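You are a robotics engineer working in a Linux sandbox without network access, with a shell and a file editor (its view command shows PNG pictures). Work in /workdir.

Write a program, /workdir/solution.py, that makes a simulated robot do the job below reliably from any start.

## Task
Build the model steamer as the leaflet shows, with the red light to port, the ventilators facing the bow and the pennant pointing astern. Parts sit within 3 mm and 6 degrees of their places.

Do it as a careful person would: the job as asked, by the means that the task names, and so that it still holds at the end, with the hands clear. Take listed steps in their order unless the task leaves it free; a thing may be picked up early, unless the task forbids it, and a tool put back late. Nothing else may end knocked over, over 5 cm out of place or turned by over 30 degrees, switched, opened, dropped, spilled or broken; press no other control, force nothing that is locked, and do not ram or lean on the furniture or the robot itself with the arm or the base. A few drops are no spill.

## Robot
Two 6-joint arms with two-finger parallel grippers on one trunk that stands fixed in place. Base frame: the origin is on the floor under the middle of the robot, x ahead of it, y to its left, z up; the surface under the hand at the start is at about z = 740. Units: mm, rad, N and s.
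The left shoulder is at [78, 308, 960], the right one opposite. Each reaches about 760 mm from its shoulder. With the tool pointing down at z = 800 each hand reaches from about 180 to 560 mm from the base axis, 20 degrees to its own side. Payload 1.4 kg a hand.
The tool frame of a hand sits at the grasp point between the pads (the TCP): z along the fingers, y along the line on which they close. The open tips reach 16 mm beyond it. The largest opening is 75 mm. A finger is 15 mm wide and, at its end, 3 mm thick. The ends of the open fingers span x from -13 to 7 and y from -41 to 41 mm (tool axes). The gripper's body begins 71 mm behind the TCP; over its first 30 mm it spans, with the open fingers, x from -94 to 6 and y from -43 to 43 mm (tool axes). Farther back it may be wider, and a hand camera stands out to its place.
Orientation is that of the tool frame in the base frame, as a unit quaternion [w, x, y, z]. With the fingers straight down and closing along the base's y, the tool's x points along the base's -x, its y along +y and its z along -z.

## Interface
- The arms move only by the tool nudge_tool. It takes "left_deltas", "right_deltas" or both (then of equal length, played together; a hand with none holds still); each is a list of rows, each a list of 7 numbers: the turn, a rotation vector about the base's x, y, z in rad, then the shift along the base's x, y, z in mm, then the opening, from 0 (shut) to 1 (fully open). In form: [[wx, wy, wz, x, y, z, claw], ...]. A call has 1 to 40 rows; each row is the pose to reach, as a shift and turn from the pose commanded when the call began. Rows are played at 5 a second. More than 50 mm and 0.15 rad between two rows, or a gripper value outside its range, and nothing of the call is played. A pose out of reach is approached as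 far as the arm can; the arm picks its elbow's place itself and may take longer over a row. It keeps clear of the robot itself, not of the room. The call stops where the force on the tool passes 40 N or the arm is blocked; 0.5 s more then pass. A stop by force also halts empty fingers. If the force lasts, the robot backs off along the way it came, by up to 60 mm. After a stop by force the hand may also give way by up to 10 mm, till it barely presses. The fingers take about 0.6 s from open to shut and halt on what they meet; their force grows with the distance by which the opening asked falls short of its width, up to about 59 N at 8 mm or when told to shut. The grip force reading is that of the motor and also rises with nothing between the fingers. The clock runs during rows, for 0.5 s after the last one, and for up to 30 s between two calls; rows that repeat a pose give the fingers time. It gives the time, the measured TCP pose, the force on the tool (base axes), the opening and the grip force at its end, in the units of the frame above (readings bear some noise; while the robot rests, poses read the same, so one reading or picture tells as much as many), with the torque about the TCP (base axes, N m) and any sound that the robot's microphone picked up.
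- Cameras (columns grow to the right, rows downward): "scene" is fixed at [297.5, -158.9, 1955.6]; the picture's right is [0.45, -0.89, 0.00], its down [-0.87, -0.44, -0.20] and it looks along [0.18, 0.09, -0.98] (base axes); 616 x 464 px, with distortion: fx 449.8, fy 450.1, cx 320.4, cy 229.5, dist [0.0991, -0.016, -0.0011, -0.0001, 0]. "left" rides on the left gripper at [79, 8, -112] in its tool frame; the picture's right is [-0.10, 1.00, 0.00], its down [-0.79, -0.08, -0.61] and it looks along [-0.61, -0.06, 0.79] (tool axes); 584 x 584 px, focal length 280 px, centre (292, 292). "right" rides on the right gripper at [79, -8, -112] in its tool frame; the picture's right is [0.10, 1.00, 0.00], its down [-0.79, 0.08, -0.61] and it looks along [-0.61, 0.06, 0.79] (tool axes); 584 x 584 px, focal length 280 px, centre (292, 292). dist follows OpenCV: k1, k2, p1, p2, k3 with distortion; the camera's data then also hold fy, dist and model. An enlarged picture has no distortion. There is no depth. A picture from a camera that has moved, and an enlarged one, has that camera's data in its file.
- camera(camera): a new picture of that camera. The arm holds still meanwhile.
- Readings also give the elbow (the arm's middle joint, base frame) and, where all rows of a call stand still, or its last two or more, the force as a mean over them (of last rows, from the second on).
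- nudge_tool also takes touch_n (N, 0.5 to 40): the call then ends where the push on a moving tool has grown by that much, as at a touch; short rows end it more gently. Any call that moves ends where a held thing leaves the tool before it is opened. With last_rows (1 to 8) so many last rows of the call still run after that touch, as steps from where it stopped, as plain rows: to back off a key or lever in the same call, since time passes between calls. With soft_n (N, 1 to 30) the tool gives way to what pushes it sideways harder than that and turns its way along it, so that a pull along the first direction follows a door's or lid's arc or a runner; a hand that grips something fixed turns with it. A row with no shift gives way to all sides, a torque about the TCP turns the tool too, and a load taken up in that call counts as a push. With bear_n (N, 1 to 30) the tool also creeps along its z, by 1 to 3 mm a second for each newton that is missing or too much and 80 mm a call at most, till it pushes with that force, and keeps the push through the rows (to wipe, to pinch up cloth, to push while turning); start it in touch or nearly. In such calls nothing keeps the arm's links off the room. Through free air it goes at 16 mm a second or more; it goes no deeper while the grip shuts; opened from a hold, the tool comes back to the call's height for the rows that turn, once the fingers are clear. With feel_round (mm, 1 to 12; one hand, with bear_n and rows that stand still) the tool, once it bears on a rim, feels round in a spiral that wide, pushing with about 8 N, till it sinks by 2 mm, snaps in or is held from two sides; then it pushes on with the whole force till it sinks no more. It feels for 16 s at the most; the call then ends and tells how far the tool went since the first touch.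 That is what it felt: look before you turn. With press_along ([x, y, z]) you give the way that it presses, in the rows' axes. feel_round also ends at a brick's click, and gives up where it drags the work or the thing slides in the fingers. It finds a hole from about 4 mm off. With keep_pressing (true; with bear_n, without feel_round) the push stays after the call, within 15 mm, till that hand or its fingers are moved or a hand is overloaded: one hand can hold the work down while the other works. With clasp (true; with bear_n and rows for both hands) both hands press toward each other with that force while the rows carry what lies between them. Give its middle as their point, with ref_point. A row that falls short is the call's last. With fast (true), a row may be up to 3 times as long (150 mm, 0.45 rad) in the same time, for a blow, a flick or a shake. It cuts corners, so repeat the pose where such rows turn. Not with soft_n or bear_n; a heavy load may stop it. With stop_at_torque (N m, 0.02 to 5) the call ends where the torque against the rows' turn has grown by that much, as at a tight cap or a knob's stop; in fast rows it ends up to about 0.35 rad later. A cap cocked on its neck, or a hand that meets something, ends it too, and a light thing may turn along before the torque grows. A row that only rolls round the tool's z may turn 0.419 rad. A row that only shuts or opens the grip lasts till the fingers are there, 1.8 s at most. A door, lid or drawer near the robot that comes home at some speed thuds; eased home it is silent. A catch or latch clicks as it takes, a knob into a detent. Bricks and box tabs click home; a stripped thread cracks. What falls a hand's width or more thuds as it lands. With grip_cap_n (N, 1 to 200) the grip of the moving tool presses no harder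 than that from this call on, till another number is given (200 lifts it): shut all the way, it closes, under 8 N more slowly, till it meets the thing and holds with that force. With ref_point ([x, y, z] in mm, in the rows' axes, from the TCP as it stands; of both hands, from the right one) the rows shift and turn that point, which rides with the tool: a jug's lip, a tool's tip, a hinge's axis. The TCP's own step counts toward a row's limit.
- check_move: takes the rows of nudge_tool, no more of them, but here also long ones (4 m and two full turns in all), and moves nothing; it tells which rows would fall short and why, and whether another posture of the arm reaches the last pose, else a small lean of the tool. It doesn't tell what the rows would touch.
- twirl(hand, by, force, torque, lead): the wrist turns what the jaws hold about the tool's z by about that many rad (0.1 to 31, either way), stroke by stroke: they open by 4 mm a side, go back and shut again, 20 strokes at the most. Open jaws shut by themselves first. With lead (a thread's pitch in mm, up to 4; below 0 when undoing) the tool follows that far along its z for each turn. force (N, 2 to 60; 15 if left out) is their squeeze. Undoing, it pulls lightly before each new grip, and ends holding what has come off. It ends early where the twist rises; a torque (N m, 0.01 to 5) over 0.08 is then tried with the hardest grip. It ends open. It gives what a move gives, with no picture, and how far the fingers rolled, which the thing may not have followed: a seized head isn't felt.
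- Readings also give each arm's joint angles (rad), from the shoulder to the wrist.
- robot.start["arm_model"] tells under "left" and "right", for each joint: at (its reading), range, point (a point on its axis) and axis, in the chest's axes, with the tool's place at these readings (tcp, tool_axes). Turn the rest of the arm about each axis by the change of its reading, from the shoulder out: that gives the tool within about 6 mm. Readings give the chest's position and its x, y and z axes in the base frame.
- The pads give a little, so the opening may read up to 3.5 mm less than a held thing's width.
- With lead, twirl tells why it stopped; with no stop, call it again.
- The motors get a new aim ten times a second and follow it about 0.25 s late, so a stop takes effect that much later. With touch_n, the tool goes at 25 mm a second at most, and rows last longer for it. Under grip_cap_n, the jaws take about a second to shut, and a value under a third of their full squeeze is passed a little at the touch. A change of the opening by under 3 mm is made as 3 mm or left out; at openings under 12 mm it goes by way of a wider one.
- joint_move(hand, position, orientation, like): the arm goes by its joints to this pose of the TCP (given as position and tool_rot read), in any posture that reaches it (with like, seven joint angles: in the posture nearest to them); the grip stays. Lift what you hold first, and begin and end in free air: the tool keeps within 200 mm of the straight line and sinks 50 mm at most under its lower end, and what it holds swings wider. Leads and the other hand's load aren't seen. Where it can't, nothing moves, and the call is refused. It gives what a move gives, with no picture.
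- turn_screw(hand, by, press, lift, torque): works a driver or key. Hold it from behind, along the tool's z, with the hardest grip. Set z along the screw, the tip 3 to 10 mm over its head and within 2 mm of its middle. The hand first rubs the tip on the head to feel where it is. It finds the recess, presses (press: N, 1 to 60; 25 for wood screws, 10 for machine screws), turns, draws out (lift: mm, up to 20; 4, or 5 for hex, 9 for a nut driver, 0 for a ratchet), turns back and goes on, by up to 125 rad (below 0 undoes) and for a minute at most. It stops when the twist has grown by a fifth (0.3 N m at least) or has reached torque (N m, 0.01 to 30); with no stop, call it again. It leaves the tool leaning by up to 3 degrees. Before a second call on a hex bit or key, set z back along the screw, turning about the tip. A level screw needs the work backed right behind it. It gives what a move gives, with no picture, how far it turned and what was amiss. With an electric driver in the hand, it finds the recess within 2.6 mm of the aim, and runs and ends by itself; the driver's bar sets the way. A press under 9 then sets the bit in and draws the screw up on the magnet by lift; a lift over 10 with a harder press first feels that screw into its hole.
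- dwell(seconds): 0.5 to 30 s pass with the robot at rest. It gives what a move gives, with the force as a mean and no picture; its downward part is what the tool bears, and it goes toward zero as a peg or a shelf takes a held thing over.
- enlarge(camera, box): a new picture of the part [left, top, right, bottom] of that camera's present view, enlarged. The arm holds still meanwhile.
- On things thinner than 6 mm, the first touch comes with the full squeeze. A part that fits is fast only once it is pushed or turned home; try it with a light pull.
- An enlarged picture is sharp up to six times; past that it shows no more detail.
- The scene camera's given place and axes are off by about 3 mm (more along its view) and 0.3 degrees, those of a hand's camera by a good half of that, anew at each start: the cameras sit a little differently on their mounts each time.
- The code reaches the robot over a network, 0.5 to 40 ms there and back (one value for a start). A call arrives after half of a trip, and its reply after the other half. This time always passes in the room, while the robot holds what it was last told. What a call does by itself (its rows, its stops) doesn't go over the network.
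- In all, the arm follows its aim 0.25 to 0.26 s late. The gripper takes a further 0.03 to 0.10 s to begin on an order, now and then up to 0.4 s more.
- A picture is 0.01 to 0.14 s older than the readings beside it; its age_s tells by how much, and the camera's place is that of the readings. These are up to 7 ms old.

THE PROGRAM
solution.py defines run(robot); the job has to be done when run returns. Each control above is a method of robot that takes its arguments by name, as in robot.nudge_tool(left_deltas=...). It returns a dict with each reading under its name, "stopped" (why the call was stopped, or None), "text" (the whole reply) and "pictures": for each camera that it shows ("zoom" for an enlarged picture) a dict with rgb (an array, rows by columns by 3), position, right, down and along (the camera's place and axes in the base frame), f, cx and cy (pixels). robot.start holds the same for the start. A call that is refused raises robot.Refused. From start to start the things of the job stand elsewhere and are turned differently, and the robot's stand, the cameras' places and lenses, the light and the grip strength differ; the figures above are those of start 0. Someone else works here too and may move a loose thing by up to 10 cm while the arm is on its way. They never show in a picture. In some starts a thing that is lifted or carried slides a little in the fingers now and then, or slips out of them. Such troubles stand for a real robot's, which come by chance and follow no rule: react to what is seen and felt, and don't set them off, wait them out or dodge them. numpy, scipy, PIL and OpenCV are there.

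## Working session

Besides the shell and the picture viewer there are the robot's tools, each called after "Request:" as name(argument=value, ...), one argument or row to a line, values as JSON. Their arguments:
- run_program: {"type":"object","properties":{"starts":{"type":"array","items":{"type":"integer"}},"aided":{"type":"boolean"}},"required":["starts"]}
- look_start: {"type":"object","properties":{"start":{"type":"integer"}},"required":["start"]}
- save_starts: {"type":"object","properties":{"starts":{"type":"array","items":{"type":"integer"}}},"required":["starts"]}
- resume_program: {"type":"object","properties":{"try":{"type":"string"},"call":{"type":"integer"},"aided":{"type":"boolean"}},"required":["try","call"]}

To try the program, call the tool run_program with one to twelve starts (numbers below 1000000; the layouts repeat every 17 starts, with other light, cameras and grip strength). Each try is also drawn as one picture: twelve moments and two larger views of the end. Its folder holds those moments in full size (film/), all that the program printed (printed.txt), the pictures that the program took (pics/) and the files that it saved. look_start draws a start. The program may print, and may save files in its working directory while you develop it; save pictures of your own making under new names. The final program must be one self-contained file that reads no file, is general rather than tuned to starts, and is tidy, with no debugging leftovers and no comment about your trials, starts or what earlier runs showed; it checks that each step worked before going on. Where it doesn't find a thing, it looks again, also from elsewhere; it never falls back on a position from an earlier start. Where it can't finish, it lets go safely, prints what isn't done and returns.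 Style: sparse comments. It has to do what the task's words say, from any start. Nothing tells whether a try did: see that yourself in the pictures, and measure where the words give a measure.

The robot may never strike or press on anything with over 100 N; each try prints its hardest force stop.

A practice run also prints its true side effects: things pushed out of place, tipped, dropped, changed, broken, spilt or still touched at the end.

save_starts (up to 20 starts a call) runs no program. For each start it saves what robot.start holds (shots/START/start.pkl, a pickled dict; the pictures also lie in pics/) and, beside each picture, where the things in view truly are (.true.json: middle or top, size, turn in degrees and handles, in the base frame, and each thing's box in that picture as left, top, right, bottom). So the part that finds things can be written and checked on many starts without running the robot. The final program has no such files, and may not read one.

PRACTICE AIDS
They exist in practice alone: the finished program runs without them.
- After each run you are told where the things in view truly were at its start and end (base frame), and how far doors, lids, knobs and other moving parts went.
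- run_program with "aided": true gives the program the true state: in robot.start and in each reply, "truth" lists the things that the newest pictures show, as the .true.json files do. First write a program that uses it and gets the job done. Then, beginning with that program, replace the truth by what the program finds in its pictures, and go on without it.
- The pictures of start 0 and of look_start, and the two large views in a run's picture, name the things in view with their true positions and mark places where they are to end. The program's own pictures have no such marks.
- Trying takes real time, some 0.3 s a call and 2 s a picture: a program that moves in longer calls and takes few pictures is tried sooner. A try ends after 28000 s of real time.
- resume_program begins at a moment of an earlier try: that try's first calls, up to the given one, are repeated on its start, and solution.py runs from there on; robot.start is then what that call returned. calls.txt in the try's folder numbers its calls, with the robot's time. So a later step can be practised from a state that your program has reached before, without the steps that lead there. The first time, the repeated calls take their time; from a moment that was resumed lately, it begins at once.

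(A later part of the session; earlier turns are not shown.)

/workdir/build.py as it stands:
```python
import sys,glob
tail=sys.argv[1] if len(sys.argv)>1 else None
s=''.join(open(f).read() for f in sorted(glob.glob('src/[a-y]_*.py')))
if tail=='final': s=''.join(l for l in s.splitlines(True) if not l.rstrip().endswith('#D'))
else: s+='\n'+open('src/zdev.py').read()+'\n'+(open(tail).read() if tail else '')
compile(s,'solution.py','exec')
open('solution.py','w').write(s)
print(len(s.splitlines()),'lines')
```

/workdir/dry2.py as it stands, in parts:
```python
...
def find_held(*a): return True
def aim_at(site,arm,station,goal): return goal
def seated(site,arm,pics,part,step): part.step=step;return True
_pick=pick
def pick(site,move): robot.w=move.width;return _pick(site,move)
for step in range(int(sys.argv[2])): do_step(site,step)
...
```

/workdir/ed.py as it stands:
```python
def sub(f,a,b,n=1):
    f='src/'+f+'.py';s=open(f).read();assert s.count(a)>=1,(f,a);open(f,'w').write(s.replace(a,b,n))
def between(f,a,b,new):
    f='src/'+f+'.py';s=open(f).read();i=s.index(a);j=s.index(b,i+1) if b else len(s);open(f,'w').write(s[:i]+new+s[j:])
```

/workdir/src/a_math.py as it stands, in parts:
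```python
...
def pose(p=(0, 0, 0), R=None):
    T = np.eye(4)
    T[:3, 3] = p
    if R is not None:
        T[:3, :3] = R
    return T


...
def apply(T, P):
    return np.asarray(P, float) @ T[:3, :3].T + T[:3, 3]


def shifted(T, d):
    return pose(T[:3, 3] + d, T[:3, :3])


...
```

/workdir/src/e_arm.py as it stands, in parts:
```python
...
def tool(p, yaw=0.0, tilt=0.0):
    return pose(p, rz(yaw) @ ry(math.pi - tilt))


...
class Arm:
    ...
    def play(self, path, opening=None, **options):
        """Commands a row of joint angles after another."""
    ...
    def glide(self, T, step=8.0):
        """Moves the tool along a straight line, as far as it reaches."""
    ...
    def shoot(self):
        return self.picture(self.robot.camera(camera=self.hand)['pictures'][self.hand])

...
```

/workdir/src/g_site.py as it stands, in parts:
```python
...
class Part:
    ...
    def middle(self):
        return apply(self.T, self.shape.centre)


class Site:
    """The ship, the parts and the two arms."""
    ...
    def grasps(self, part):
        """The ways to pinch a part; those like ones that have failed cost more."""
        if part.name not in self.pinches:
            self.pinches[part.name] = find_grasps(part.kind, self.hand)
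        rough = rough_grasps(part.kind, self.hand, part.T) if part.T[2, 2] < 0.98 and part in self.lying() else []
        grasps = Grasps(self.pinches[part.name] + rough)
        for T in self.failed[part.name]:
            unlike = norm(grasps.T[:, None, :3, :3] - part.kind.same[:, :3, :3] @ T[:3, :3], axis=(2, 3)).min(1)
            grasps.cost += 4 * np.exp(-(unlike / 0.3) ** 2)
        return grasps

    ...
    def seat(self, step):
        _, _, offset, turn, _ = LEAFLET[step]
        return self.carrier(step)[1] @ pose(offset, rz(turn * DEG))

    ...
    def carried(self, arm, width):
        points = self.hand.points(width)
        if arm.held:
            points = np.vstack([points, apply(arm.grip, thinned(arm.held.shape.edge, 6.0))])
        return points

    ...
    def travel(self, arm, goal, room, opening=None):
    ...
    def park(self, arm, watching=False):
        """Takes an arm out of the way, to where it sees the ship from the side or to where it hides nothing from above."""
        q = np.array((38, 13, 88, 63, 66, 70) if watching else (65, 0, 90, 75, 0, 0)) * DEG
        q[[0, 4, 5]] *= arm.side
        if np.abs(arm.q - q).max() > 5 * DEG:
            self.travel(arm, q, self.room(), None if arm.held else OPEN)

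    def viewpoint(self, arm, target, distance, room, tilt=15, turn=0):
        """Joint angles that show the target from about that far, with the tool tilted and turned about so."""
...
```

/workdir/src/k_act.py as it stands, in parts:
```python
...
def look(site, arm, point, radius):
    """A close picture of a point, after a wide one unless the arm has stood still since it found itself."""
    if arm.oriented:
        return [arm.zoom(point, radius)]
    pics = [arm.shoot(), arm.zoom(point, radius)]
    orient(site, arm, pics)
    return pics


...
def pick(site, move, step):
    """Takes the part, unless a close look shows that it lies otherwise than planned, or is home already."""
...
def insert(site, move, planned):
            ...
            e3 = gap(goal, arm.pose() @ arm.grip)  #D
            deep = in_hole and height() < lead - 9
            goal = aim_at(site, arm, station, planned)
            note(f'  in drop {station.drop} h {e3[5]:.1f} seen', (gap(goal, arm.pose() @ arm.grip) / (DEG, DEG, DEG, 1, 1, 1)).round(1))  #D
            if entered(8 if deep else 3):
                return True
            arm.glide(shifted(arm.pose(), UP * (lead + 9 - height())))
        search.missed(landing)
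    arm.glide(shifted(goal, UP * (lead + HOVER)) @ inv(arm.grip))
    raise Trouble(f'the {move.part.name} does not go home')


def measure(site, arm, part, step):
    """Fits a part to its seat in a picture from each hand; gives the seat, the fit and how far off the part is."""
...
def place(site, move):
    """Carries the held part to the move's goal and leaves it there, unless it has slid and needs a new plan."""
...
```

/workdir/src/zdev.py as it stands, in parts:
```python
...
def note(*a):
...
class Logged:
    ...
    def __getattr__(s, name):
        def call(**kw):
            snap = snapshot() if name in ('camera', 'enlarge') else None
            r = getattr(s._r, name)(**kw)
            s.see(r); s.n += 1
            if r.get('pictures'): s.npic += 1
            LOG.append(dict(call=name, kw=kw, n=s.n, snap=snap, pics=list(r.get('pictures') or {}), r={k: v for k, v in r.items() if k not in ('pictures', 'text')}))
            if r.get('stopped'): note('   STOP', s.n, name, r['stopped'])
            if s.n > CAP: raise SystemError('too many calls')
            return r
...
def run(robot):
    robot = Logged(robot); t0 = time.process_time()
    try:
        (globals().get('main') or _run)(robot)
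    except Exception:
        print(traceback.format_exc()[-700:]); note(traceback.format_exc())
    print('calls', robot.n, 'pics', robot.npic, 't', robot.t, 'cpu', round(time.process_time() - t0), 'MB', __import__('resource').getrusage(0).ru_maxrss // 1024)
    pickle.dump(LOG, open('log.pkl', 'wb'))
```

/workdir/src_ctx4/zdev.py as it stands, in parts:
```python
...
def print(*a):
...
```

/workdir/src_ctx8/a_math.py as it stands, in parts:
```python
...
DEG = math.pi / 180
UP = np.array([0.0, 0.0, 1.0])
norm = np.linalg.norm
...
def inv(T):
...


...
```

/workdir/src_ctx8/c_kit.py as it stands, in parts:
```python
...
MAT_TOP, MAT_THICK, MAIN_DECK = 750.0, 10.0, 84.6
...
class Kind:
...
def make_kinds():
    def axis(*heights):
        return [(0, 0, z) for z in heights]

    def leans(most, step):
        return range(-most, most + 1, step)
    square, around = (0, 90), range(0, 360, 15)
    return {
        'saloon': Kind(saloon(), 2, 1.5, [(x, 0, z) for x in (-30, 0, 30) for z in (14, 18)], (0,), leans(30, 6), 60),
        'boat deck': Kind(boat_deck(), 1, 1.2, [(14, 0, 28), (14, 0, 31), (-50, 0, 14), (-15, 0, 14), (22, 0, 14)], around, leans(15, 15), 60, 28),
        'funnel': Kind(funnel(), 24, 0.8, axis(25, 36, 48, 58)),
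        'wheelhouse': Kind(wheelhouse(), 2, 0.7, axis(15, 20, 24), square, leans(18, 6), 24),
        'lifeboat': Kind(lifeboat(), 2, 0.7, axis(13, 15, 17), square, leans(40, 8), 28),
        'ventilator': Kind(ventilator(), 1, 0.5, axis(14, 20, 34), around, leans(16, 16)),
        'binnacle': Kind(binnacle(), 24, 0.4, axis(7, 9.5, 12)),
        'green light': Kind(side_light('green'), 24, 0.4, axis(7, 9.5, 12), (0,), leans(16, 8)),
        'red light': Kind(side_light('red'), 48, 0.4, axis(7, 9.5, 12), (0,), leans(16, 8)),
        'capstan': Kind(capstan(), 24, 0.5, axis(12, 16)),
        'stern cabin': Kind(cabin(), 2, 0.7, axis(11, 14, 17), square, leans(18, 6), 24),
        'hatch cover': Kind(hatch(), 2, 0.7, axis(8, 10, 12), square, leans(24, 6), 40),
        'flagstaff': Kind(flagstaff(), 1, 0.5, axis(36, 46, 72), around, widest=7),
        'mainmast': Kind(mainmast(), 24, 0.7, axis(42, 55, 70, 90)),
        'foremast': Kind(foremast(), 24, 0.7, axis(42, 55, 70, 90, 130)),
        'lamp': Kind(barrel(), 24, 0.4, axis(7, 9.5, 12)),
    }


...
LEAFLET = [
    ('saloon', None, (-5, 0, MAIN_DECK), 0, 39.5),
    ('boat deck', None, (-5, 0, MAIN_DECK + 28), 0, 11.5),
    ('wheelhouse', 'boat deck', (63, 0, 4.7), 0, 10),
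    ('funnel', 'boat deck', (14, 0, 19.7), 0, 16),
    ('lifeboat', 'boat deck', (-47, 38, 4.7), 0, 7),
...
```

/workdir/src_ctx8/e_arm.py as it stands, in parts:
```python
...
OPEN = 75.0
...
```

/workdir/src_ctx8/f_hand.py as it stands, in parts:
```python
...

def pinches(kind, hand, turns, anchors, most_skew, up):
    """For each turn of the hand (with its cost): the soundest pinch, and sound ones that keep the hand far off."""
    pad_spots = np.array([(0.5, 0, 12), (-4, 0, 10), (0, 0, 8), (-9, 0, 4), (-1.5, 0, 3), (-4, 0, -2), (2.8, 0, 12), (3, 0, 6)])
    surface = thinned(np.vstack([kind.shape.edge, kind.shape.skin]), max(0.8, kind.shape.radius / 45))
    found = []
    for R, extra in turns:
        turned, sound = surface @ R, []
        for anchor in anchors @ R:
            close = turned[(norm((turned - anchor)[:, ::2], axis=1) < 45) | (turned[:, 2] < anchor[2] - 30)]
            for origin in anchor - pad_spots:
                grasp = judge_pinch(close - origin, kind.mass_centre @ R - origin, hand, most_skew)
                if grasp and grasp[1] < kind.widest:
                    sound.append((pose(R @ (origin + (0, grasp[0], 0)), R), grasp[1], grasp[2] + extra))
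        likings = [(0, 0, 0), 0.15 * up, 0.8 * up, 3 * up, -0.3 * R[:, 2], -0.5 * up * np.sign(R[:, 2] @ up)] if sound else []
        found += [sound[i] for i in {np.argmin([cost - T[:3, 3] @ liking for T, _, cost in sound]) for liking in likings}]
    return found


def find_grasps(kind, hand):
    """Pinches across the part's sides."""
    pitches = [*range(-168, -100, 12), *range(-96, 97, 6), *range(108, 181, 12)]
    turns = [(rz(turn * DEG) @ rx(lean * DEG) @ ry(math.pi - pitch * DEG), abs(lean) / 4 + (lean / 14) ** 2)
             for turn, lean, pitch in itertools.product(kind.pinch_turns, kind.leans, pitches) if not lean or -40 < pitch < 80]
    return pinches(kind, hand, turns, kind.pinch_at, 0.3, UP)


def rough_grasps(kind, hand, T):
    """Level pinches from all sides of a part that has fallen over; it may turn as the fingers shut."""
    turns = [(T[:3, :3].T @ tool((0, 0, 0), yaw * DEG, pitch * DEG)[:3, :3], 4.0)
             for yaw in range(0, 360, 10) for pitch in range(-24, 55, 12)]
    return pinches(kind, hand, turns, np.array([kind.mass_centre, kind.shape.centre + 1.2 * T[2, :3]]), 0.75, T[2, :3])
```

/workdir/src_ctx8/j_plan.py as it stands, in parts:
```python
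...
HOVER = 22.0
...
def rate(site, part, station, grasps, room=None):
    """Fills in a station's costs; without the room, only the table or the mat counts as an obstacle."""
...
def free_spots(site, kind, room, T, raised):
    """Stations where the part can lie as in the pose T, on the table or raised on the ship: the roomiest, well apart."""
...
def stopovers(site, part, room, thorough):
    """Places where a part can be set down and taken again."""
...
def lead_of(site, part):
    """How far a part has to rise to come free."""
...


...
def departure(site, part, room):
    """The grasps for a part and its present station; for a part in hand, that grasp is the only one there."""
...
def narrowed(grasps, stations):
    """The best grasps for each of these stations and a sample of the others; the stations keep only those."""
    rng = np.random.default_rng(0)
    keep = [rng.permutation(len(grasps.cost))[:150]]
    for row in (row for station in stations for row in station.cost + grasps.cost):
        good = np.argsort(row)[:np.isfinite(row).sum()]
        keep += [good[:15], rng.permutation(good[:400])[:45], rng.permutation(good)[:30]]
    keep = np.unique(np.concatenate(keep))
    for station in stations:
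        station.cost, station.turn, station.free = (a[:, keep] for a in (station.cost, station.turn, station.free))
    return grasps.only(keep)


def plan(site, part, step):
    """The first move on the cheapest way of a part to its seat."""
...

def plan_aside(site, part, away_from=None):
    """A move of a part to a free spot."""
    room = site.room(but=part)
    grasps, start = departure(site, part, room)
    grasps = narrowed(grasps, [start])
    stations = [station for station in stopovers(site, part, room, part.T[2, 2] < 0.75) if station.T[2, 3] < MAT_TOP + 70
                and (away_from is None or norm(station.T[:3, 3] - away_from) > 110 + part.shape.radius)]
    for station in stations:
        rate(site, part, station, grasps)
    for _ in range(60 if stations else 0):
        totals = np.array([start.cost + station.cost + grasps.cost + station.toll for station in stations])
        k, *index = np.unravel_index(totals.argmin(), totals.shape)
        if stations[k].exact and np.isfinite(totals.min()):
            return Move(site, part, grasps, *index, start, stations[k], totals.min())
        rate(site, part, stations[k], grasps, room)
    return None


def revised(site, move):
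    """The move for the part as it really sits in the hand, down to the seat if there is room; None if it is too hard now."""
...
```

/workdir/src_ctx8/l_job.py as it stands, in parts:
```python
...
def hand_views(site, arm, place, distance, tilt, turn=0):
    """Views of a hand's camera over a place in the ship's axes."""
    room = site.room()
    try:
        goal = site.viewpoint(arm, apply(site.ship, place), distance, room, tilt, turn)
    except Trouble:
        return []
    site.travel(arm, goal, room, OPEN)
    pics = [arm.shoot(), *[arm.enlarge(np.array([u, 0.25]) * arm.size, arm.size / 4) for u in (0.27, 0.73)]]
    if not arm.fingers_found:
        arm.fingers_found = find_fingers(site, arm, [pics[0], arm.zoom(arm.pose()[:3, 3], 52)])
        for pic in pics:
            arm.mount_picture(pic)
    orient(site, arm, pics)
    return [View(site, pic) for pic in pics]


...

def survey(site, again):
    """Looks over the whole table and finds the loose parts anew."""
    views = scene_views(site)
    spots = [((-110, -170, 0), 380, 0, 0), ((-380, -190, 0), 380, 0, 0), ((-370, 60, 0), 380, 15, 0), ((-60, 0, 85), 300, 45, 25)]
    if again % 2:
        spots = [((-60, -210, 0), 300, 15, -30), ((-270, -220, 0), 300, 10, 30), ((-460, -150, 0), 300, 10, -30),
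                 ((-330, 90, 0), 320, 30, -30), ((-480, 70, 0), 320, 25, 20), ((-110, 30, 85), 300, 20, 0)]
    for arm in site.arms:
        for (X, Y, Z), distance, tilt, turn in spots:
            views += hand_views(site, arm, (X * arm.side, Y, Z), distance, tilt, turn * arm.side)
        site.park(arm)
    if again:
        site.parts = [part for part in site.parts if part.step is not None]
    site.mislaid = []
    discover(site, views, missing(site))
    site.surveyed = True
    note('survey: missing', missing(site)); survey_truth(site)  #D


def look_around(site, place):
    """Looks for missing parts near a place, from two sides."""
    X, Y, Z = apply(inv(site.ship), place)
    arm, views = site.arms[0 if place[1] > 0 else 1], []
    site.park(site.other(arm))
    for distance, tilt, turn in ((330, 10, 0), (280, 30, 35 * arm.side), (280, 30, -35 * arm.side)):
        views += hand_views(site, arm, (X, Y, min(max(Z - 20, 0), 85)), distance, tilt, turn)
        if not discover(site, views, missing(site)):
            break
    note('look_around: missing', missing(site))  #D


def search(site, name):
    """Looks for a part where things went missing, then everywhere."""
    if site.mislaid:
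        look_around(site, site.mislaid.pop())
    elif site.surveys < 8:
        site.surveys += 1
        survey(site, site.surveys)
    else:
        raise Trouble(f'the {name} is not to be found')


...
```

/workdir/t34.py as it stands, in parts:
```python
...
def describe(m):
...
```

```bash
cd /workdir && python3 - <<'E'
from ed import *
f='l_job'
between(f,"    room = site.room()\n    try:","    pics = [arm.shoot()",'''    room = site.room()
    try:
        site.travel(arm, site.viewpoint(arm, apply(site.ship, place), distance, room, tilt, turn), room, OPEN)
    except (Trouble, site.robot.Refused):
        return []
''')
sub(f,"site.park(site.other(arm))","site.park(arm.mate)")
between(f,"def survey(","    views = scene_views",'''def survey(site):
    """Looks over the whole table, by turns from two sets of places, and finds the loose parts anew."""
    site.surveys += 1
''')
sub(f,"    if again % 2:","    if site.surveys % 2 == 0:")
sub(f,"""    if again:
        site.parts = [part for part in site.parts if part.step is not None]
    site.mislaid = []
""","""    site.parts, site.mislaid = [part for part in site.parts if part.step is not None], []
""")
between(f,"def search(",None,'''def search(site):
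    """Looks for parts where things went missing, else everywhere."""
    if site.mislaid:
        look_around(site, site.mislaid.pop())
    elif site.surveys < 8:
        survey(site)


def mislay(site, part):
    site.parts.remove(part)
    site.mislaid.append(part.middle())


def steady(site):
    """After a trouble: notes a part that has left the fingers, and lifts one that is still held."""
    for arm in site.arms:
        part = arm.held
        if part:
            part.T, part.refusals = arm.pose() @ arm.grip, part.refusals + 1
            with contextlib.suppress(Trouble, site.robot.Refused):
                arm.play([arm.aim] * 3, 0)
                arm.glide(shifted(arm.pose(), UP * (lead_of(site, part) + 10)))
            if arm.width < 2.5:
                mislay(site, part)
                arm.held = None


def attempt(site, action, *arguments):
    """Tells whether an action went through."""
    try:
        action(site, *arguments)
        return True
    except (Trouble, site.robot.Refused, ValueError) as trouble:
        note('TROUBLE', site.robot.n, trouble if not isinstance(trouble, ValueError) else traceback.format_exc())  #D
        steady(site)
        return False


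def next_move(site, step):
    """The cheapest first move of a step, or one that clears the way for it."""
    parts = [part for part in site.parts if part.name == LEAFLET[step][0] and part.step is None]
    moves = [move for move in (plan(site, part, step) for part in parts) if move]
    if moves:
        return min(moves, key=lambda move: move.cost)
    for part in parts:
        others = [p for p in site.parts if p.step is None and p is not part]
        for other in sorted(others, key=lambda p: norm(p.middle() - part.middle()) - p.shape.radius)[:3]:
            move = norm(other.middle() - part.middle()) < other.shape.radius + 110 and plan_aside(site, other, part.middle())
            if move:
                return move
    return next(filter(None, (plan_aside(site, part, part.middle()) for part in parts)), None)


def next_move_in_hand(site, arm, step, move):
    """The move for a held part: the one begun if it still does, else a new way to its seat, else one to set it down."""
    part = arm.held
    move = move and part.refusals < 2 and revised(site, move)
    if not move:
        site.failed[part.name].append(arm.grasp)
    wanted = step is not None and part.name == LEAFLET[step][0] and part.refusals < 2
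    return move or wanted and plan(site, part, step) or plan_aside(site, part)


def carry_out(site, move, step):
    site.park(move.arm.mate, watching=True)
    note('STEP', step, 'n', site.robot.n, 'hold' if move.arm.held else 'pick', describe(site, move))  #D
    place(site, move) if move.arm.held else pick(site, move, step)


def done(site, step):
    return any(part.step == step for part in site.parts)


def do_step(site, step):
    """Tries until the step's part is seen on its seat."""
    name, move, unplanned = LEAFLET[step][0], None, 0
    site.stopovers[name], site.failed[name] = 0, []
    for _ in range(30):
        holder = next((arm for arm in site.arms if arm.held), None)
        loose = [part for part in site.parts if part.name == name and part.step is None]
        if done(site, step) or unplanned > 2:
            break
        if not holder and not loose:
            attempt(site, search)
            continue
        move = next_move_in_hand(site, holder, step, move) if holder else next_move(site, step)
        if move is None:
            note('NO PLAN', name)  #D
            unplanned += 1
            for part in [] if holder else loose:
                mislay(site, part)
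        elif not attempt(site, carry_out, move, step) and not holder:
            site.failed[move.part.name].append(move.grasp)


def inspect(site, arm):
    """Looks over one half of the steamer; a part that is plainly off its seat counts as loose again."""
    room = site.room()
    site.park(arm.mate, watching=True)
    site.travel(arm, site.viewpoint(arm, apply(site.ship, (-70 * arm.side, 0, 130)), 260, room, 25), room, OPEN)
    for part in site.parts:
        mine = (site.ship[1, 3] - part.T[1, 3]) * arm.side < 0
        if mine and part.step is not None and all(row[1] != part.name and part.step for row in LEAFLET):
            T, fit, off = measure(site, arm, part, part.step)
            if fit.count > 30 and (fit.support < 0.25 or fit.support > 0.5 and off > 1.2):
                note('INSPECT: off', part.name)  #D
                part.T, part.step = fit.move @ T, None


def build(site):
    """Takes the leaflet's stages in their order, and none before the last one is whole."""
    for stage in STAGES:
        for step in 2 * stage:
            do_step(site, step)
        if not all(done(site, step) for step in stage):
            return


def clear_hands(site):
    for arm in site.arms:
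        for _ in range(6):
            move = arm.held and plan_aside(site, arm.held)
            if move:
                attempt(site, place, move)
        attempt(site, Site.park, arm)


def run(robot):
    site = Site(robot)
    if any(attempt(site, survey) for _ in range(3)):
        build(site)
        if not any(arm.held for arm in site.arms):
            for arm in site.arms:
                attempt(site, inspect, arm)
            build(site)
        clear_hands(site)
    undone = [row[0] for step, row in enumerate(LEAFLET) if not done(site, step)]
    print('Not in place: ' + ', '.join(undone) if undone else 'The steamer is built.')
''')
open('src/c_kit.py','a').write("STAGES = [(0,), (1,), (2, 3), (4, 5), (6, 7), (8, 9, 10), (11, 12, 13, 14), (15, 16, 17), (18,)]\n")
sub('k_act',"    arm.glide(shifted(goal, UP * (lead + HOVER)) @ inv(arm.grip))\n    raise","    move.part.refusals += 1\n    raise")
sub('g_site',"grasps.cost += 4 * np.exp","grasps.cost += 3 * np.exp")
sub('zdev',"raise SystemError('too many calls')","raise KeyboardInterrupt('too many calls')")
sub('zdev',"    except Exception:","    except BaseException:")
f='j_plan'
between(f,"def plan_aside(","    for station in stations:\n        rate(site, part, station, grasps)\n    for _ in range(60",'''def any_way_up(site, arm, room):
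    """Stations at which the held part is let go just above the table, whichever way up it then is."""
    found = []
    for yaw, tilt in itertools.product(range(-60, 61, 30), (0, 25, 50)):
        T = tool((0, 0, 0), yaw * DEG, tilt * DEG)
        T[2, 3] = 2 - apply(T, site.carried(arm, OPEN))[:, 2].min()
        found += free_spots(site, arm.held.kind, room, T @ arm.grip, False)
    for station in found:
        station.toll += 25
    return found


def plan_aside(site, part, away_from=None):
    """A move of a part to a free spot."""
    room = site.room(but=part)
    grasps, start = departure(site, part, room)
    grasps = narrowed(grasps, [start])
    stations = [station for station in stopovers(site, part, room, part.T[2, 2] < 0.75) if station.T[2, 3] < MAT_TOP + 70
                and (away_from is None or norm(station.T[:3, 3] - away_from) > 110 + part.shape.radius)
                and (part.refusals < 3 or not station.lead)]
    stations += [station for arm in site.arms if arm.held is part for station in any_way_up(site, arm, room)]
''')
# grasps
sub('f_hand',"def pinches(kind, hand, turns, anchors, most_skew, up):\n    \"\"\"For each turn of the hand (with its cost)","def pinches(kind, hand, turns, anchors, up):\n    \"\"\"For each turn of the hand (with its cost and the skew that it may have)")
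sub('f_hand',"for R, extra in turns:","for R, extra, most_skew in turns:")
sub('f_hand',"abs(lean) / 4 + (lean / 14) ** 2)","abs(lean) / 4 + (lean / 14) ** 2, 0.3 if lean else 0.1)")
sub('f_hand',"kind.pinch_at, 0.3, UP)","kind.pinch_at, UP)")
sub('f_hand',"pitch * DEG)[:3, :3], 4.0)","pitch * DEG)[:3, :3], 4.0, 0.75)")
sub('f_hand',"T[2, :3]]), 0.75, T[2, :3])","T[2, :3]]), T[2, :3])")
sub('c_kit',"axis(13, 15, 17), square, leans(40, 8), 28)","axis(13, 15, 17), (0,), leans(40, 8), 28)")
sub('c_kit',"(0,), leans(16, 8))","(0,), leans(8, 8))",2)
sub('c_kit',"around, leans(16, 16))","around, leans(8, 8))")
E
python3 build.py; python3 lint.py; cat t34.py; export OMP_NUM_THREADS=1 OPENBLAS_NUM_THREADS=1
```

```text
2454 lines
from dev import *
site=Site(NS(start=start_of(0)))
TR=pickle.load(open('truth.pkl','rb'))
def setup(s):
    V=pickle.load(open(f'views/{s}.pkl','rb'));site.ship=V['true'];site.surveyed=True
    site.parts=[p for p in (true_part(site,t) for t in TR[s]) if p]
    for p in site.parts:
        if p.tilt>60:
            R=rz(yaw_of(p.T))@[r for r in p.kind.rests if abs(r[2,2])<.5][0][:3,:3]
            p.T=laid(p.kind,R[None],p.centre[:2],site.room(but=p) if 0 else Room([(site.slipway,site.ship)]))[0]
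    have=[p.name for p in site.parts]
    for n,h in RACK_HOLES.items():
        if n not in have: site.parts.append(Part(n,site.kinds[n],site.ship@pose(h)))
        for p in site.parts:
            if p.name==n: p.T=site.ship@pose(h)
    if 'lamp' not in have: site.parts.append(Part('lamp',site.kinds['lamp'],site.ship@pose((-390,80,-10))))
def describe(m):
    G=m.grasp;a=m.arm
    T0=m.start.T@G;T1=m.goal.T@G
    return f"{a.hand[0]} w{m.width:.0f} t{180-tilt_of(T0)/DEG:.0f}>{180-tilt_of(T1)/DEG:.0f} ln{math.asin(T1[2,1])/DEG:.0f} e{a.solve(T0)[2]/DEG:.0f}/{a.solve(T1)[2]/DEG:.0f} fr{m.start.free:.0f}/{m.goal.free:.0f} c{m.cost:.0f}"+('' if m.goal.station.step is not None else f' ->{apply(inv(site.ship),m.goal.T[:3,3]).round()}t{tilt_of(m.goal.T)/DEG:.0f}')
def route(name,step):
    out=[];worst=0;site.stopovers[name]=0
    for n in range(5):
        ms=[m for m in (plan(site,p,step) for p in site.parts if p.name==name and p.step is None) if m]
        if not ms: out.append('NO PLAN');worst=99;break
        m=min(ms,key=lambda m:m.cost);out.append(describe(m));m.part.T=m.goal.station.after.T;worst=max(worst,m.cost);site.stopovers[name]+=1
        if m.goal.station.step is not None: m.part.step=step;break
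    if not ms:
        p=[p for p in site.parts if p.name==name and p.step is None]
        if p: p[0].T=site.seat(step);p[0].step=step
    return worst,out
if __name__=='__main__':
  for s in map(int,sys.argv[2:]):
    setup(s);print('START',s);t0=time.time();n=0
    for step,row in enumerate(LEAFLET):
        t=time.time();worst,out=route(row[0],step);n+=len(out)
        if worst>float(sys.argv[1]): print(f' {row[0]:12s} {time.time()-t:3.0f}s',' | '.join(out),flush=True)
    print('  moves',n,'%.0fs'%(time.time()-t0))
```

```bash
cd /workdir && export OMP_NUM_THREADS=1 OPENBLAS_NUM_THREADS=1; sed -i 's/^def seated(site,arm,pics,part,step)/def seated(site,arm,part,step)/; s/^def aim_at(site,arm,station,goal): return goal/def aim_at(site,arm,station,goal,close=True): return goal/; s/^def pick(site,move): robot.w=move.width;return _pick(site,move)/def pick(site,move,step): robot.w=move.width;return _pick(site,move,step)/' dry2.py; sed -i 's/^RNG=np/import traceback\nRNG=np/' dry2.py; (timeout 560 python3 dry2.py 0 19 > /tmp/d0.txt 2>&1 &) ; timeout 560 python3 t34.py 22 1 7 8 10 12 | cut -c1-230; grep -v "peck\|in drop" /tmp/d0.txt | cut -c1-120 | tail -70
```

```text
START 1
  moves 23 45s
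START 7
 red light      5s r w21 t36>36 ln0 e58/112 fr7/7 c41 ->[ 444. -182.   -4.]t90 | r w13 t48>42 ln-1 e110/52 fr7/2 c23
  moves 24 9s
START 8
 saloon         0s l w60 t35>35 ln-18 e115/43 fr6/20 c26
 lifeboat       0s l w20 t47>47 ln32 e83/50 fr19/8 c24
 ventilator     7s r w18 t48>48 ln0 e81/70 fr20/12 c25 ->[ 17. -38. 117.]t0 | r w19 t72>72 ln0 e92/59 fr12/4 c16
 red light      6s l w13 t36>33 ln-1 e53/108 fr3/11 c59 ->[-105. -255.    2.]t21 | r w13 t36>36 ln0 e73/54 fr13/12 c37 ->[110. -10.  91.]t0 | r w13 t66>66 ln0 e100/58 fr12/0 c24
  moves 27 18s
START 10
 lifeboat       2s r w66 t12>89 ln-0 e66/96 fr2/20 c25
  moves 21 8s
START 12
 saloon         0s l w60 t35>35 ln-18 e115/43 fr6/20 c26
 lifeboat       0s l w20 t47>47 ln32 e125/50 fr12/8 c24
 red light      2s r w13 t54>54 ln0 e111/84 fr12/12 c36 ->[110. -10.  91.]t0 | r w13 t66>66 ln0 e100/58 fr12/0 c24
  moves 25 13s
STEP 0 n 2 pick r w59 t43>43 ln-12 e64/64 fr15/20 c8
STEP 0 n 9 hold r w60 t43>43 ln-12 e64/64 fr14/14 c2
STEP 1 n 19 pick r w10 t36>36 ln0 e124/67 fr12/20 c2
STEP 1 n 25 hold r w11 t36>36 ln0 e66/66 fr20/20 c1
STEP 2 n 33 pick l w30 t18>18 ln0 e64/81 fr20/20 c6 ->[-105. -120.    0.]t0
STEP 2 n 38 hold l w31 t18>18 ln0 e81/81 fr20/20 c0 ->[-105. -120.    0.]t0
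STEP 2 n 44 pick r w30 t36>36 ln0 e97/73 fr12/20 c1
STEP 2 n 49 hold r w31 t36>36 ln0 e73/73 fr20/20 c1
STEP 3 n 60 pick l w26 t60>60 ln0 e80/68 fr20/20 c6
STEP 3 n 66 hold l w27 t61>61 ln0 e69/69 fr20/20 c3
STEP 4 n 74 pick l w20 t52>52 ln24 e130/50 fr16/8 c18
STEP 4 n 79 hold l w21 t52>52 ln24 e50/50 fr7/7 c8
STEP 5 n 85 pick r w20 t34>34 ln-16 e119/67 fr16/8 c8
STEP 5 n 90 hold r w21 t34>34 ln-16 e67/67 fr8/8 c2
STEP 6 n 97 pick r w19 t54>54 ln8 e113/56 fr20/8 c11
STEP 6 n 102 hold r w20 t58>58 ln11 e57/57 fr8/8 c8
STEP 7 n 110 pick r w15 t36>36 ln0 e95/78 fr20/12 c2
STEP 7 n 115 hold r w16 t36>36 ln0 e78/78 fr12/12 c1
STEP 8 n 122 pick r w13 t36>36 ln0 e68/58 fr19/2 c13
STEP 8 n 127 hold r w14 t36>36 ln3 e58/58 fr3/3 c10
STEP 9 n 136 pick r w13 t36>36 ln0 e78/89 fr11/8 c3
STEP 9 n 141 hold r w14 t39>39 ln0 e94/94 fr8/8 c4
STEP 10 n 149 pick l w15 t6>6 ln0 e62/72 fr15/15 c7 ->[ -60. -165.    0.]t0
STEP 10 n 155 hold l w16 t6>6 ln0 e72/72 fr12/12 c0 ->[ -60. -165.    0.]t0
STEP 10 n 161 pick r w15 t36>36 ln0 e93/70 fr9/12 c3
STEP 10 n 166 hold r w16 t36>36 ln0 e72/72 fr10/10 c1
STEP 11 n 175 pick l w22 t30>30 ln0 e55/69 fr16/17 c6 ->[  45. -240.    0.]t0
STEP 11 n 183 hold l w23 t30>30 ln0 e69/69 fr18/18 c0 ->[  45. -240.    0.]t0
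STEP 11 n 190 pick r w22 t24>24 ln0 e116/67 fr18/20 c1
STEP 11 n 195 hold r w23 t24>24 ln0 e67/67 fr18/18 c0
STEP 12 n 202 pick l w35 t36>36 ln-6 e127/64 fr10/3 c11
STEP 12 n 207 hold l w36 t37>37 ln-9 e67/67 fr4/4 c7
STEP 13 n 214 pick r w47 t31>31 ln6 e124/51 fr11/12 c6
STEP 13 n 219 hold r w48 t31>31 ln9 e59/59 fr10/10 c4
STEP 14 n 226 pick l w28 t36>36 ln0 e118/72 fr20/20 c1
STEP 14 n 232 hold l w29 t36>36 ln0 e72/72 fr20/20 c1
STEP 15 n 240 pick r w10 t48>48 ln0 e115/66 fr20/20 c1
STEP 15 n 245 hold r w11 t48>48 ln0 e66/66 fr20/20 c0
STEP 16 n 254 pick r w10 t48>48 ln0 e138/60 fr20/20 c4
STEP 16 n 259 hold r w11 t48>48 ln0 e60/60 fr19/19 c3
STEP 17 n 266 pick r w6 t24>24 ln0 e97/143 fr20/20 c18 ->[ 230. -240.    0.]t0
STEP 17 n 271 hold r w7 t24>24 ln0 e143/143 fr20/20 c0 ->[ 230. -240.    0.]t0
STEP 17 n 284 pick l w6 t54>54 ln0 e60/83 fr13/3 c12
STEP 17 n 290 hold l w7 t51>51 ln-3 e84/84 fr4/4 c10
STEP 18 n 297 pick l w18 t36>36 ln0 e54/77 fr12/13 c8 ->[  15. -225.    0.]t0
STEP 18 n 302 hold l w19 t36>36 ln0 e77/77 fr19/19 c1 ->[  15. -225.    0.]t0
STEP 18 n 308 pick r w18 t36>36 ln0 e112/74 fr13/20 c2
STEP 18 n 313 hold r w19 t36>36 ln0 e74/74 fr12/12 c1
342 933.5999999999992
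```

```bash
cd /workdir && export OMP_NUM_THREADS=1 OPENBLAS_NUM_THREADS=1; python3 - <<'E'
from ed import *
sub('c_kit',"around, leans(8, 8))","around)")
E
(python3 t34.py 11 0 4 16 | grep -i "START\|ventil\|NO PLAN" > /tmp/a.txt &); python3 t34.py 11 1 8 12 | grep -i "START\|ventil\|NO PLAN" | cut -c1-230; sleep 10; cut -c1-230 /tmp/a.txt
```

```text
START 1
 ventilator     5s r w15 t24>24 ln0 e71/85 fr20/20 c17 ->[ 480. -105.  -10.]t0 | r w19 t54>54 ln0 e98/62 fr20/3 c12
START 8
 ventilator     9s r w18 t30>30 ln0 e66/53 fr20/20 c26 ->[150. -25.  85.]t0 | r w19 t72>72 ln0 e112/59 fr20/4 c16
START 12
 ventilator     5s r w19 t60>60 ln0 e103/53 fr15/0 c25
START 0
 ventilator     5s r w19 t54>54 ln0 e107/66 fr20/3 c12
START 4
 ventilator     1s r w19 t54>54 ln0 e114/54 fr12/3 c14
START 16
 ventilator     1s r w15 t12>12 ln0 e81/109 fr12/20 c12 ->[ 480. -270.  -10.]t0 | r w18 t36>36 ln0 e107/69 fr12/4 c7
```

```bash
cd /workdir && python3 build.py && python3 lint.py
```

```text
2454 lines
```

Request:
run_program(
  starts=[17,18,21,25,27,33],
  aided=true,
)

```text
start 17: the program ran to its end; ended at 1562 s after 853 calls; force stops 0; side effects: none; picture: runs/018_start17/film.png
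truly, at the start (base frame, mm): long saloon middle [384.0, 247.0, 764.0], turned 47.0 degrees; boat deck middle [440.0, -360.0, 768.0], turned -90.0 degrees; wheelhouse middle [539.0, 388.0, 759.0], turned 3.0 degrees; stern cabin middle [466.0, 117.0, 761.0], turned 74.0 degrees; funnel middle [626.0, 358.0, 774.0], turned -105.0 degrees; brass binnacle middle [561.0, 220.0, 760.0], turned 176.0 degrees; capstan middle [641.0, 214.0, 759.0], turned 83.0 degrees; red side light middle [640.0, -380.0, 759.0], turned -72.0 degrees; cowl ventilator middle [534.0, -374.0, 772.0], turned -53.0 degrees; lifeboat middle [396.0, 19.0, 761.0], turned -101.0 degrees; hatch cover middle [353.0, 111.0, 758.0], turned 10.0 degrees; green side light middle [545.0, -484.0, 749.0], turned 107.0 degrees; cowl ventilator middle [531.0, -442.0, 772.0], turned 147.0 degrees; lifeboat middle [408.0, -158.0, 761.0], turned -180.0 degrees; hatch cover middle [368.0, -57.0, 758.0], turned -83.0 degrees; foremast middle [340.0, -310.0, 826.0], turned -90.0 degrees
truly, at the end (base frame, mm): long saloon middle [580.0, -75.0, 849.0], turned 90.0 degrees; boat deck middle [580.0, -75.0, 881.0], turned -90.0 degrees; wheelhouse middle [579.0, -138.0, 887.0], turned -92.0 degrees; stern cabin middle [580.0, 98.0, 846.0], turned 91.0 degrees; funnel middle [580.0, -89.0, 917.0], turned -172.0 degrees; brass binnacle middle [580.0, -138.0, 908.0], turned -29.0 degrees; capstan middle [580.0, -258.0, 844.0], turned 15.0 degrees; red side light middle [621.0, -147.0, 877.0], turned -44.0 degrees; cowl ventilator middle [542.0, -97.0, 890.0], turned -92.0 degrees; lifeboat middle [618.0, -28.0, 879.0], turned -90.0 degrees; hatch cover middle [580.0, 38.0, 843.0], turned 90.0 degrees; green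 side light middle [539.0, -146.0, 877.0], turned -30.0 degrees; cowl ventilator middle [618.0, -98.0, 890.0], turned -92.0 degrees; lifeboat middle [542.0, -28.0, 879.0], turned 90.0 degrees; hatch cover middle [580.0, -188.0, 843.0], turned -90.0 degrees; foremast middle [580.0, -225.0, 889.0], turned -141.0 degrees
Not in place: flagstaff, lamp
calls 853 pics 452 t 1562.2 cpu 474 MB 366

start 18: the program ran to its end; ended at 2406 s after 1339 calls; force stops 0; side effects: none; picture: runs/018_start18/film.png
truly, at the start (base frame, mm): long saloon middle [360.0, 255.0, 764.0], turned -90.0 degrees; boat deck middle [440.0, -310.0, 768.0], turned -90.0 degrees; wheelhouse middle [400.0, 397.0, 759.0], turned -159.0 degrees; stern cabin middle [445.0, 235.0, 761.0], turned -90.0 degrees; funnel middle [633.0, 397.0, 774.0], turned -130.0 degrees; brass binnacle middle [319.0, 86.0, 760.0], turned 112.0 degrees; capstan middle [466.0, 167.0, 759.0], turned -66.0 degrees; red side light middle [446.0, -136.0, 759.0], turned 146.0 degrees; cowl ventilator middle [587.0, -303.0, 772.0], turned 96.0 degrees; lifeboat middle [380.0, 133.0, 761.0], turned -52.0 degrees; hatch cover middle [468.0, -82.0, 758.0], turned -69.0 degrees; green side light middle [565.0, -456.0, 749.0], turned 94.0 degrees; cowl ventilator middle [597.0, -373.0, 772.0], turned 1.0 degrees; lifeboat middle [380.0, 40.0, 761.0], turned 102.0 degrees; hatch cover middle [324.0, -94.0, 758.0], turned -39.0 degrees; foremast middle [340.0, -260.0, 826.0], turned -90.0 degrees
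truly, at the end (base frame, mm): long saloon middle [580.0, -25.0, 849.0], turned -90.0 degrees; boat deck middle [580.0, -25.0, 881.0], turned -90.0 degrees; wheelhouse middle [579.0, -88.0, 887.0], turned -91.0 degrees; stern cabin middle [580.0, 148.0, 846.0], turned -90.0 degrees; funnel middle [580.0, -39.0, 917.0], turned -135.0 degrees; brass binnacle middle [579.0, -88.0, 908.0], turned 11.0 degrees; capstan middle [579.0, -208.0, 844.0], turned -163.0 degrees; red side light middle [620.0, -97.0, 877.0], turned 31.0 degrees; cowl ventilator middle [617.0, -48.0, 890.0], turned -91.0 degrees; lifeboat middle [542.0, 22.0, 879.0], turned -90.0 degrees; hatch cover middle [580.0, -138.0, 843.0], turned -90.0 degrees; green side light middle [538.0, -97.0, 877.0], turned 28.0 degrees; cowl ventilator middle [542.0, -47.0, 890.0], turned -91.0 degrees; lifeboat middle [618.0, 21.0, 879.0], turned 90.0 degrees; hatch cover middle [580.0, 88.0, 843.0], turned 90.0 degrees; foremast middle [580.0, -175.0, 889.0], turned -20.0 degrees
Not in place: flagstaff, lamp
calls 1339 pics 773 t 2405.8 cpu 540 MB 446

start 21: the program ran to its end; ended at 803 s after 495 calls; force stops 0; side effects: none; picture: runs/018_start21/film.png
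truly, at the start (base frame, mm): long saloon middle [360.0, 305.0, 764.0], turned -90.0 degrees; boat deck middle [450.0, -322.0, 768.0], turned 91.0 degrees; wheelhouse middle [504.0, 503.0, 759.0], turned -85.0 degrees; stern cabin middle [440.0, 261.0, 761.0], turned -88.0 degrees; funnel middle [747.0, 427.0, 774.0], turned -156.0 degrees; brass binnacle middle [429.0, 301.0, 760.0], turned 106.0 degrees; capstan middle [560.0, 300.0, 759.0], turned 39.0 degrees; red side light middle [402.0, -150.0, 759.0], turned 20.0 degrees; cowl ventilator middle [562.0, -233.0, 772.0], turned -170.0 degrees; lifeboat middle [336.0, 158.0, 761.0], turned -102.0 degrees; hatch cover middle [459.0, -59.0, 758.0], turned -71.0 degrees; green side light middle [549.0, -431.0, 749.0], turned -3.0 degrees; cowl ventilator middle [556.0, -338.0, 772.0], turned -31.0 degrees; lifeboat middle [391.0, 153.0, 761.0], turned 81.0 degrees; hatch cover middle [361.0, 20.0, 758.0], turned 128.0 degrees; foremast middle [340.0, -210.0, 826.0], turned -90.0 degrees
truly, at the end (base frame, mm): long saloon middle [580.0, 25.0, 849.0], turned -90.0 degrees; boat deck middle [580.0, 25.0, 881.0], turned -90.0 degrees; wheelhouse middle [579.0, -38.0, 887.0], turned -90.0 degrees; funnel middle [747.0, 427.0, 774.0], turned -156.0 degrees; capstan middle [560.0, 300.0, 759.0], turned 39.0 degrees; red side light middle [402.0, -150.0, 759.0], turned 21.0 degrees; cowl ventilator middle [561.0, -233.0, 772.0], turned -170.0 degrees; lifeboat middle [336.0, 158.0, 761.0], turned -102.0 degrees; hatch cover middle [459.0, -59.0, 758.0], turned -71.0 degrees; green side light middle [549.0, -431.0, 749.0], turned -3.0 degrees; cowl ventilator middle [556.0, -338.0, 772.0], turned -31.0 degrees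; lifeboat middle [391.0, 153.0, 761.0], turned 81.0 degrees; hatch cover middle [361.0, 20.0, 758.0], turned 128.0 degrees; foremast middle [340.0, -210.0, 826.0], turned -90.0 degrees; mainmast middle [340.0, -260.0, 822.0], turned -90.0 degrees; lookout barrel middle [293.0, 306.0, 748.0], turned 103.0 degrees
Not in place: funnel, lifeboat, lifeboat, ventilator, ventilator, red light, green light, binnacle, capstan, hatch cover, hatch cover, stern cabin, foremast, mainmast, flagstaff, lamp
calls 495 pics 328 t 803.3 cpu 237 MB 341

start 25: the program ran to its end; ended at 1263 s after 789 calls; force stops 0; side effects: none; picture: runs/018_start25/film.png
truly, at the start (base frame, mm): long saloon middle [410.0, 305.0, 764.0], turned -90.0 degrees; boat deck middle [490.0, -260.0, 768.0], turned -90.0 degrees; wheelhouse middle [480.0, 398.0, 769.0], turned -167.0 degrees; stern cabin middle [495.0, 285.0, 761.0], turned -90.0 degrees; funnel middle [596.0, 463.0, 774.0], turned 28.0 degrees; brass binnacle middle [727.0, 329.0, 747.0], turned 164.0 degrees; capstan middle [541.0, 206.0, 759.0], turned 54.0 degrees; red side light middle [350.0, -185.0, 746.0], turned 91.0 degrees; cowl ventilator middle [618.0, -233.0, 772.0], turned -25.0 degrees; lifeboat middle [366.0, -49.0, 761.0], turned -26.0 degrees; hatch cover middle [393.0, -142.0, 758.0], turned 105.0 degrees; green side light middle [588.0, -443.0, 749.0], turned 101.0 degrees; cowl ventilator middle [581.0, -341.0, 772.0], turned 118.0 degrees; lifeboat middle [489.0, -120.0, 761.0], turned -114.0 degrees; hatch cover middle [401.0, 25.0, 758.0], turned -132.0 degrees; foremast middle [390.0, -210.0, 826.0], turned -90.0 degrees
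truly, at the end (base frame, mm): long saloon middle [630.0, 25.0, 849.0], turned 90.0 degrees; boat deck middle [630.0, 25.0, 881.0], turned -90.0 degrees; wheelhouse middle [630.0, -39.0, 887.0], turned 89.0 degrees; stern cabin middle [495.0, 285.0, 761.0], turned -90.0 degrees; funnel middle [630.0, 10.0, 917.0], turned 45.0 degrees; brass binnacle middle [727.0, 329.0, 747.0], turned 164.0 degrees; capstan middle [541.0, 206.0, 759.0], turned 54.0 degrees; red side light middle [350.0, -185.0, 746.0], turned 91.0 degrees; cowl ventilator middle [668.0, 2.0, 890.0], turned -88.0 degrees; lifeboat middle [592.0, 72.0, 879.0], turned -90.0 degrees; hatch cover middle [393.0, -142.0, 758.0], turned 105.0 degrees; green side light middle [588.0, -443.0, 749.0], turned 101.0 degrees; cowl ventilator middle [654.0, 2.0, 875.0], turned -101.0 degrees; lifeboat middle [668.0, 72.0, 879.0], turned -90.0 degrees; hatch cover middle [401.0, 25.0, 758.0], turned -132.0 degrees; foremast middle [390.0, -210.0, 826.0], turned -90.0 degrees
Not in place: ventilator, red light, green light, binnacle, capstan, hatch cover, hatch cover, stern cabin, foremast, mainmast, flagstaff, lamp
calls 789 pics 477 t 1263.4 cpu 325 MB 382

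start 27: the program ran to its end; ended at 1813 s after 1102 calls; force stops 0; side effects: none; picture: runs/018_start27/film.png
truly, at the start (base frame, mm): long saloon middle [360.0, 305.0, 764.0], turned -90.0 degrees; boat deck middle [440.0, -260.0, 768.0], turned -90.0 degrees; wheelhouse middle [632.0, 343.0, 769.0], turned 73.0 degrees; stern cabin middle [370.0, 185.0, 761.0], turned 104.0 degrees; funnel middle [716.0, 369.0, 774.0], turned -59.0 degrees; brass binnacle middle [396.0, 84.0, 760.0], turned -22.0 degrees; capstan middle [448.0, 203.0, 759.0], turned 176.0 degrees; red side light middle [487.0, -34.0, 759.0], turned 121.0 degrees; cowl ventilator middle [430.0, -369.0, 762.0], turned -111.0 degrees; lifeboat middle [348.0, -14.0, 761.0], turned -162.0 degrees; hatch cover middle [436.0, -83.0, 758.0], turned 164.0 degrees; green side light middle [542.0, -439.0, 749.0], turned -119.0 degrees; cowl ventilator middle [574.0, -263.0, 772.0], turned -129.0 degrees; lifeboat middle [304.0, 118.0, 749.0], turned 90.0 degrees; hatch cover middle [332.0, -80.0, 758.0], turned -61.0 degrees; foremast middle [340.0, -210.0, 826.0], turned -90.0 degrees
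truly, at the end (base frame, mm): long saloon middle [580.0, 25.0, 849.0], turned -89.0 degrees; boat deck middle [580.0, 25.0, 881.0], turned -90.0 degrees; wheelhouse middle [581.0, -38.0, 887.0], turned 90.0 degrees; stern cabin middle [580.0, 198.0, 846.0], turned 91.0 degrees; funnel middle [580.0, 11.0, 917.0], turned -85.0 degrees; brass binnacle middle [581.0, -38.0, 908.0], turned -108.0 degrees; capstan middle [581.0, -158.0, 844.0], turned 94.0 degrees; red side light middle [622.0, -46.0, 877.0], turned -179.0 degrees; cowl ventilator middle [618.0, 3.0, 890.0], turned -89.0 degrees; lifeboat middle [618.0, 73.0, 879.0], turned -90.0 degrees; hatch cover middle [580.0, -88.0, 843.0], turned 90.0 degrees; green side light middle [540.0, -47.0, 877.0], turned -178.0 degrees; cowl ventilator middle [542.0, 2.0, 890.0], turned -89.0 degrees; lifeboat middle [542.0, 72.0, 879.0], turned -89.0 degrees; hatch cover middle [580.0, 138.0, 843.0], turned -90.0 degrees; foremast middle [580.0, -125.0, 889.0], turned -30.0 degrees
Not in place: flagstaff, lamp
calls 1102 pics 634 t 1812.7 cpu 449 MB 362

start 33: the program ran to its end; ended at 1747 s after 1102 calls; force stops 0; side effects: none; picture: runs/018_start33/film.png
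truly, at the start (base frame, mm): long saloon middle [310.0, 155.0, 764.0], turned -90.0 degrees; boat deck middle [390.0, -410.0, 768.0], turned -90.0 degrees; wheelhouse middle [621.0, 186.0, 764.0], turned -38.0 degrees; stern cabin middle [379.0, 132.0, 761.0], turned 165.0 degrees; funnel middle [628.0, 311.0, 774.0], turned -1.0 degrees; brass binnacle middle [573.0, 124.0, 760.0], turned -162.0 degrees; capstan middle [475.0, 145.0, 759.0], turned -90.0 degrees; red side light middle [562.0, -376.0, 759.0], turned -48.0 degrees; cowl ventilator middle [487.0, -405.0, 772.0], turned 180.0 degrees; lifeboat middle [433.0, -186.0, 761.0], turned 91.0 degrees; hatch cover middle [287.0, -23.0, 758.0], turned 61.0 degrees; green side light middle [648.0, -445.0, 749.0], turned 110.0 degrees; cowl ventilator middle [475.0, -439.0, 772.0], turned 131.0 degrees; lifeboat middle [407.0, 73.0, 761.0], turned -163.0 degrees; hatch cover middle [330.0, -116.0, 758.0], turned -82.0 degrees; foremast middle [290.0, -360.0, 826.0], turned -90.0 degrees
truly, at the end (base frame, mm): long saloon middle [531.0, -126.0, 849.0], turned -90.0 degrees; boat deck middle [531.0, -126.0, 881.0], turned -90.0 degrees; wheelhouse middle [531.0, -189.0, 887.0], turned -90.0 degrees; stern cabin middle [531.0, 47.0, 846.0], turned 90.0 degrees; funnel middle [530.0, -140.0, 917.0], turned 14.0 degrees; brass binnacle middle [531.0, -189.0, 908.0], turned 108.0 degrees; capstan middle [531.0, -309.0, 844.0], turned 171.0 degrees; red side light middle [571.0, -199.0, 877.0], turned -93.0 degrees; cowl ventilator middle [493.0, -148.0, 890.0], turned -91.0 degrees; lifeboat middle [568.0, -80.0, 879.0], turned 90.0 degrees; hatch cover middle [531.0, -239.0, 843.0], turned -90.0 degrees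; green side light middle [489.0, -198.0, 877.0], turned 131.0 degrees; cowl ventilator middle [568.0, -149.0, 890.0], turned -92.0 degrees; lifeboat middle [493.0, -79.0, 879.0], turned -90.0 degrees; hatch cover middle [531.0, -13.0, 843.0], turned -89.0 degrees; foremast middle [530.0, -276.0, 889.0], turned 166.0 degrees
Not in place: flagstaff, lamp
calls 1102 pics 639 t 1747.4 cpu 385 MB 391
```

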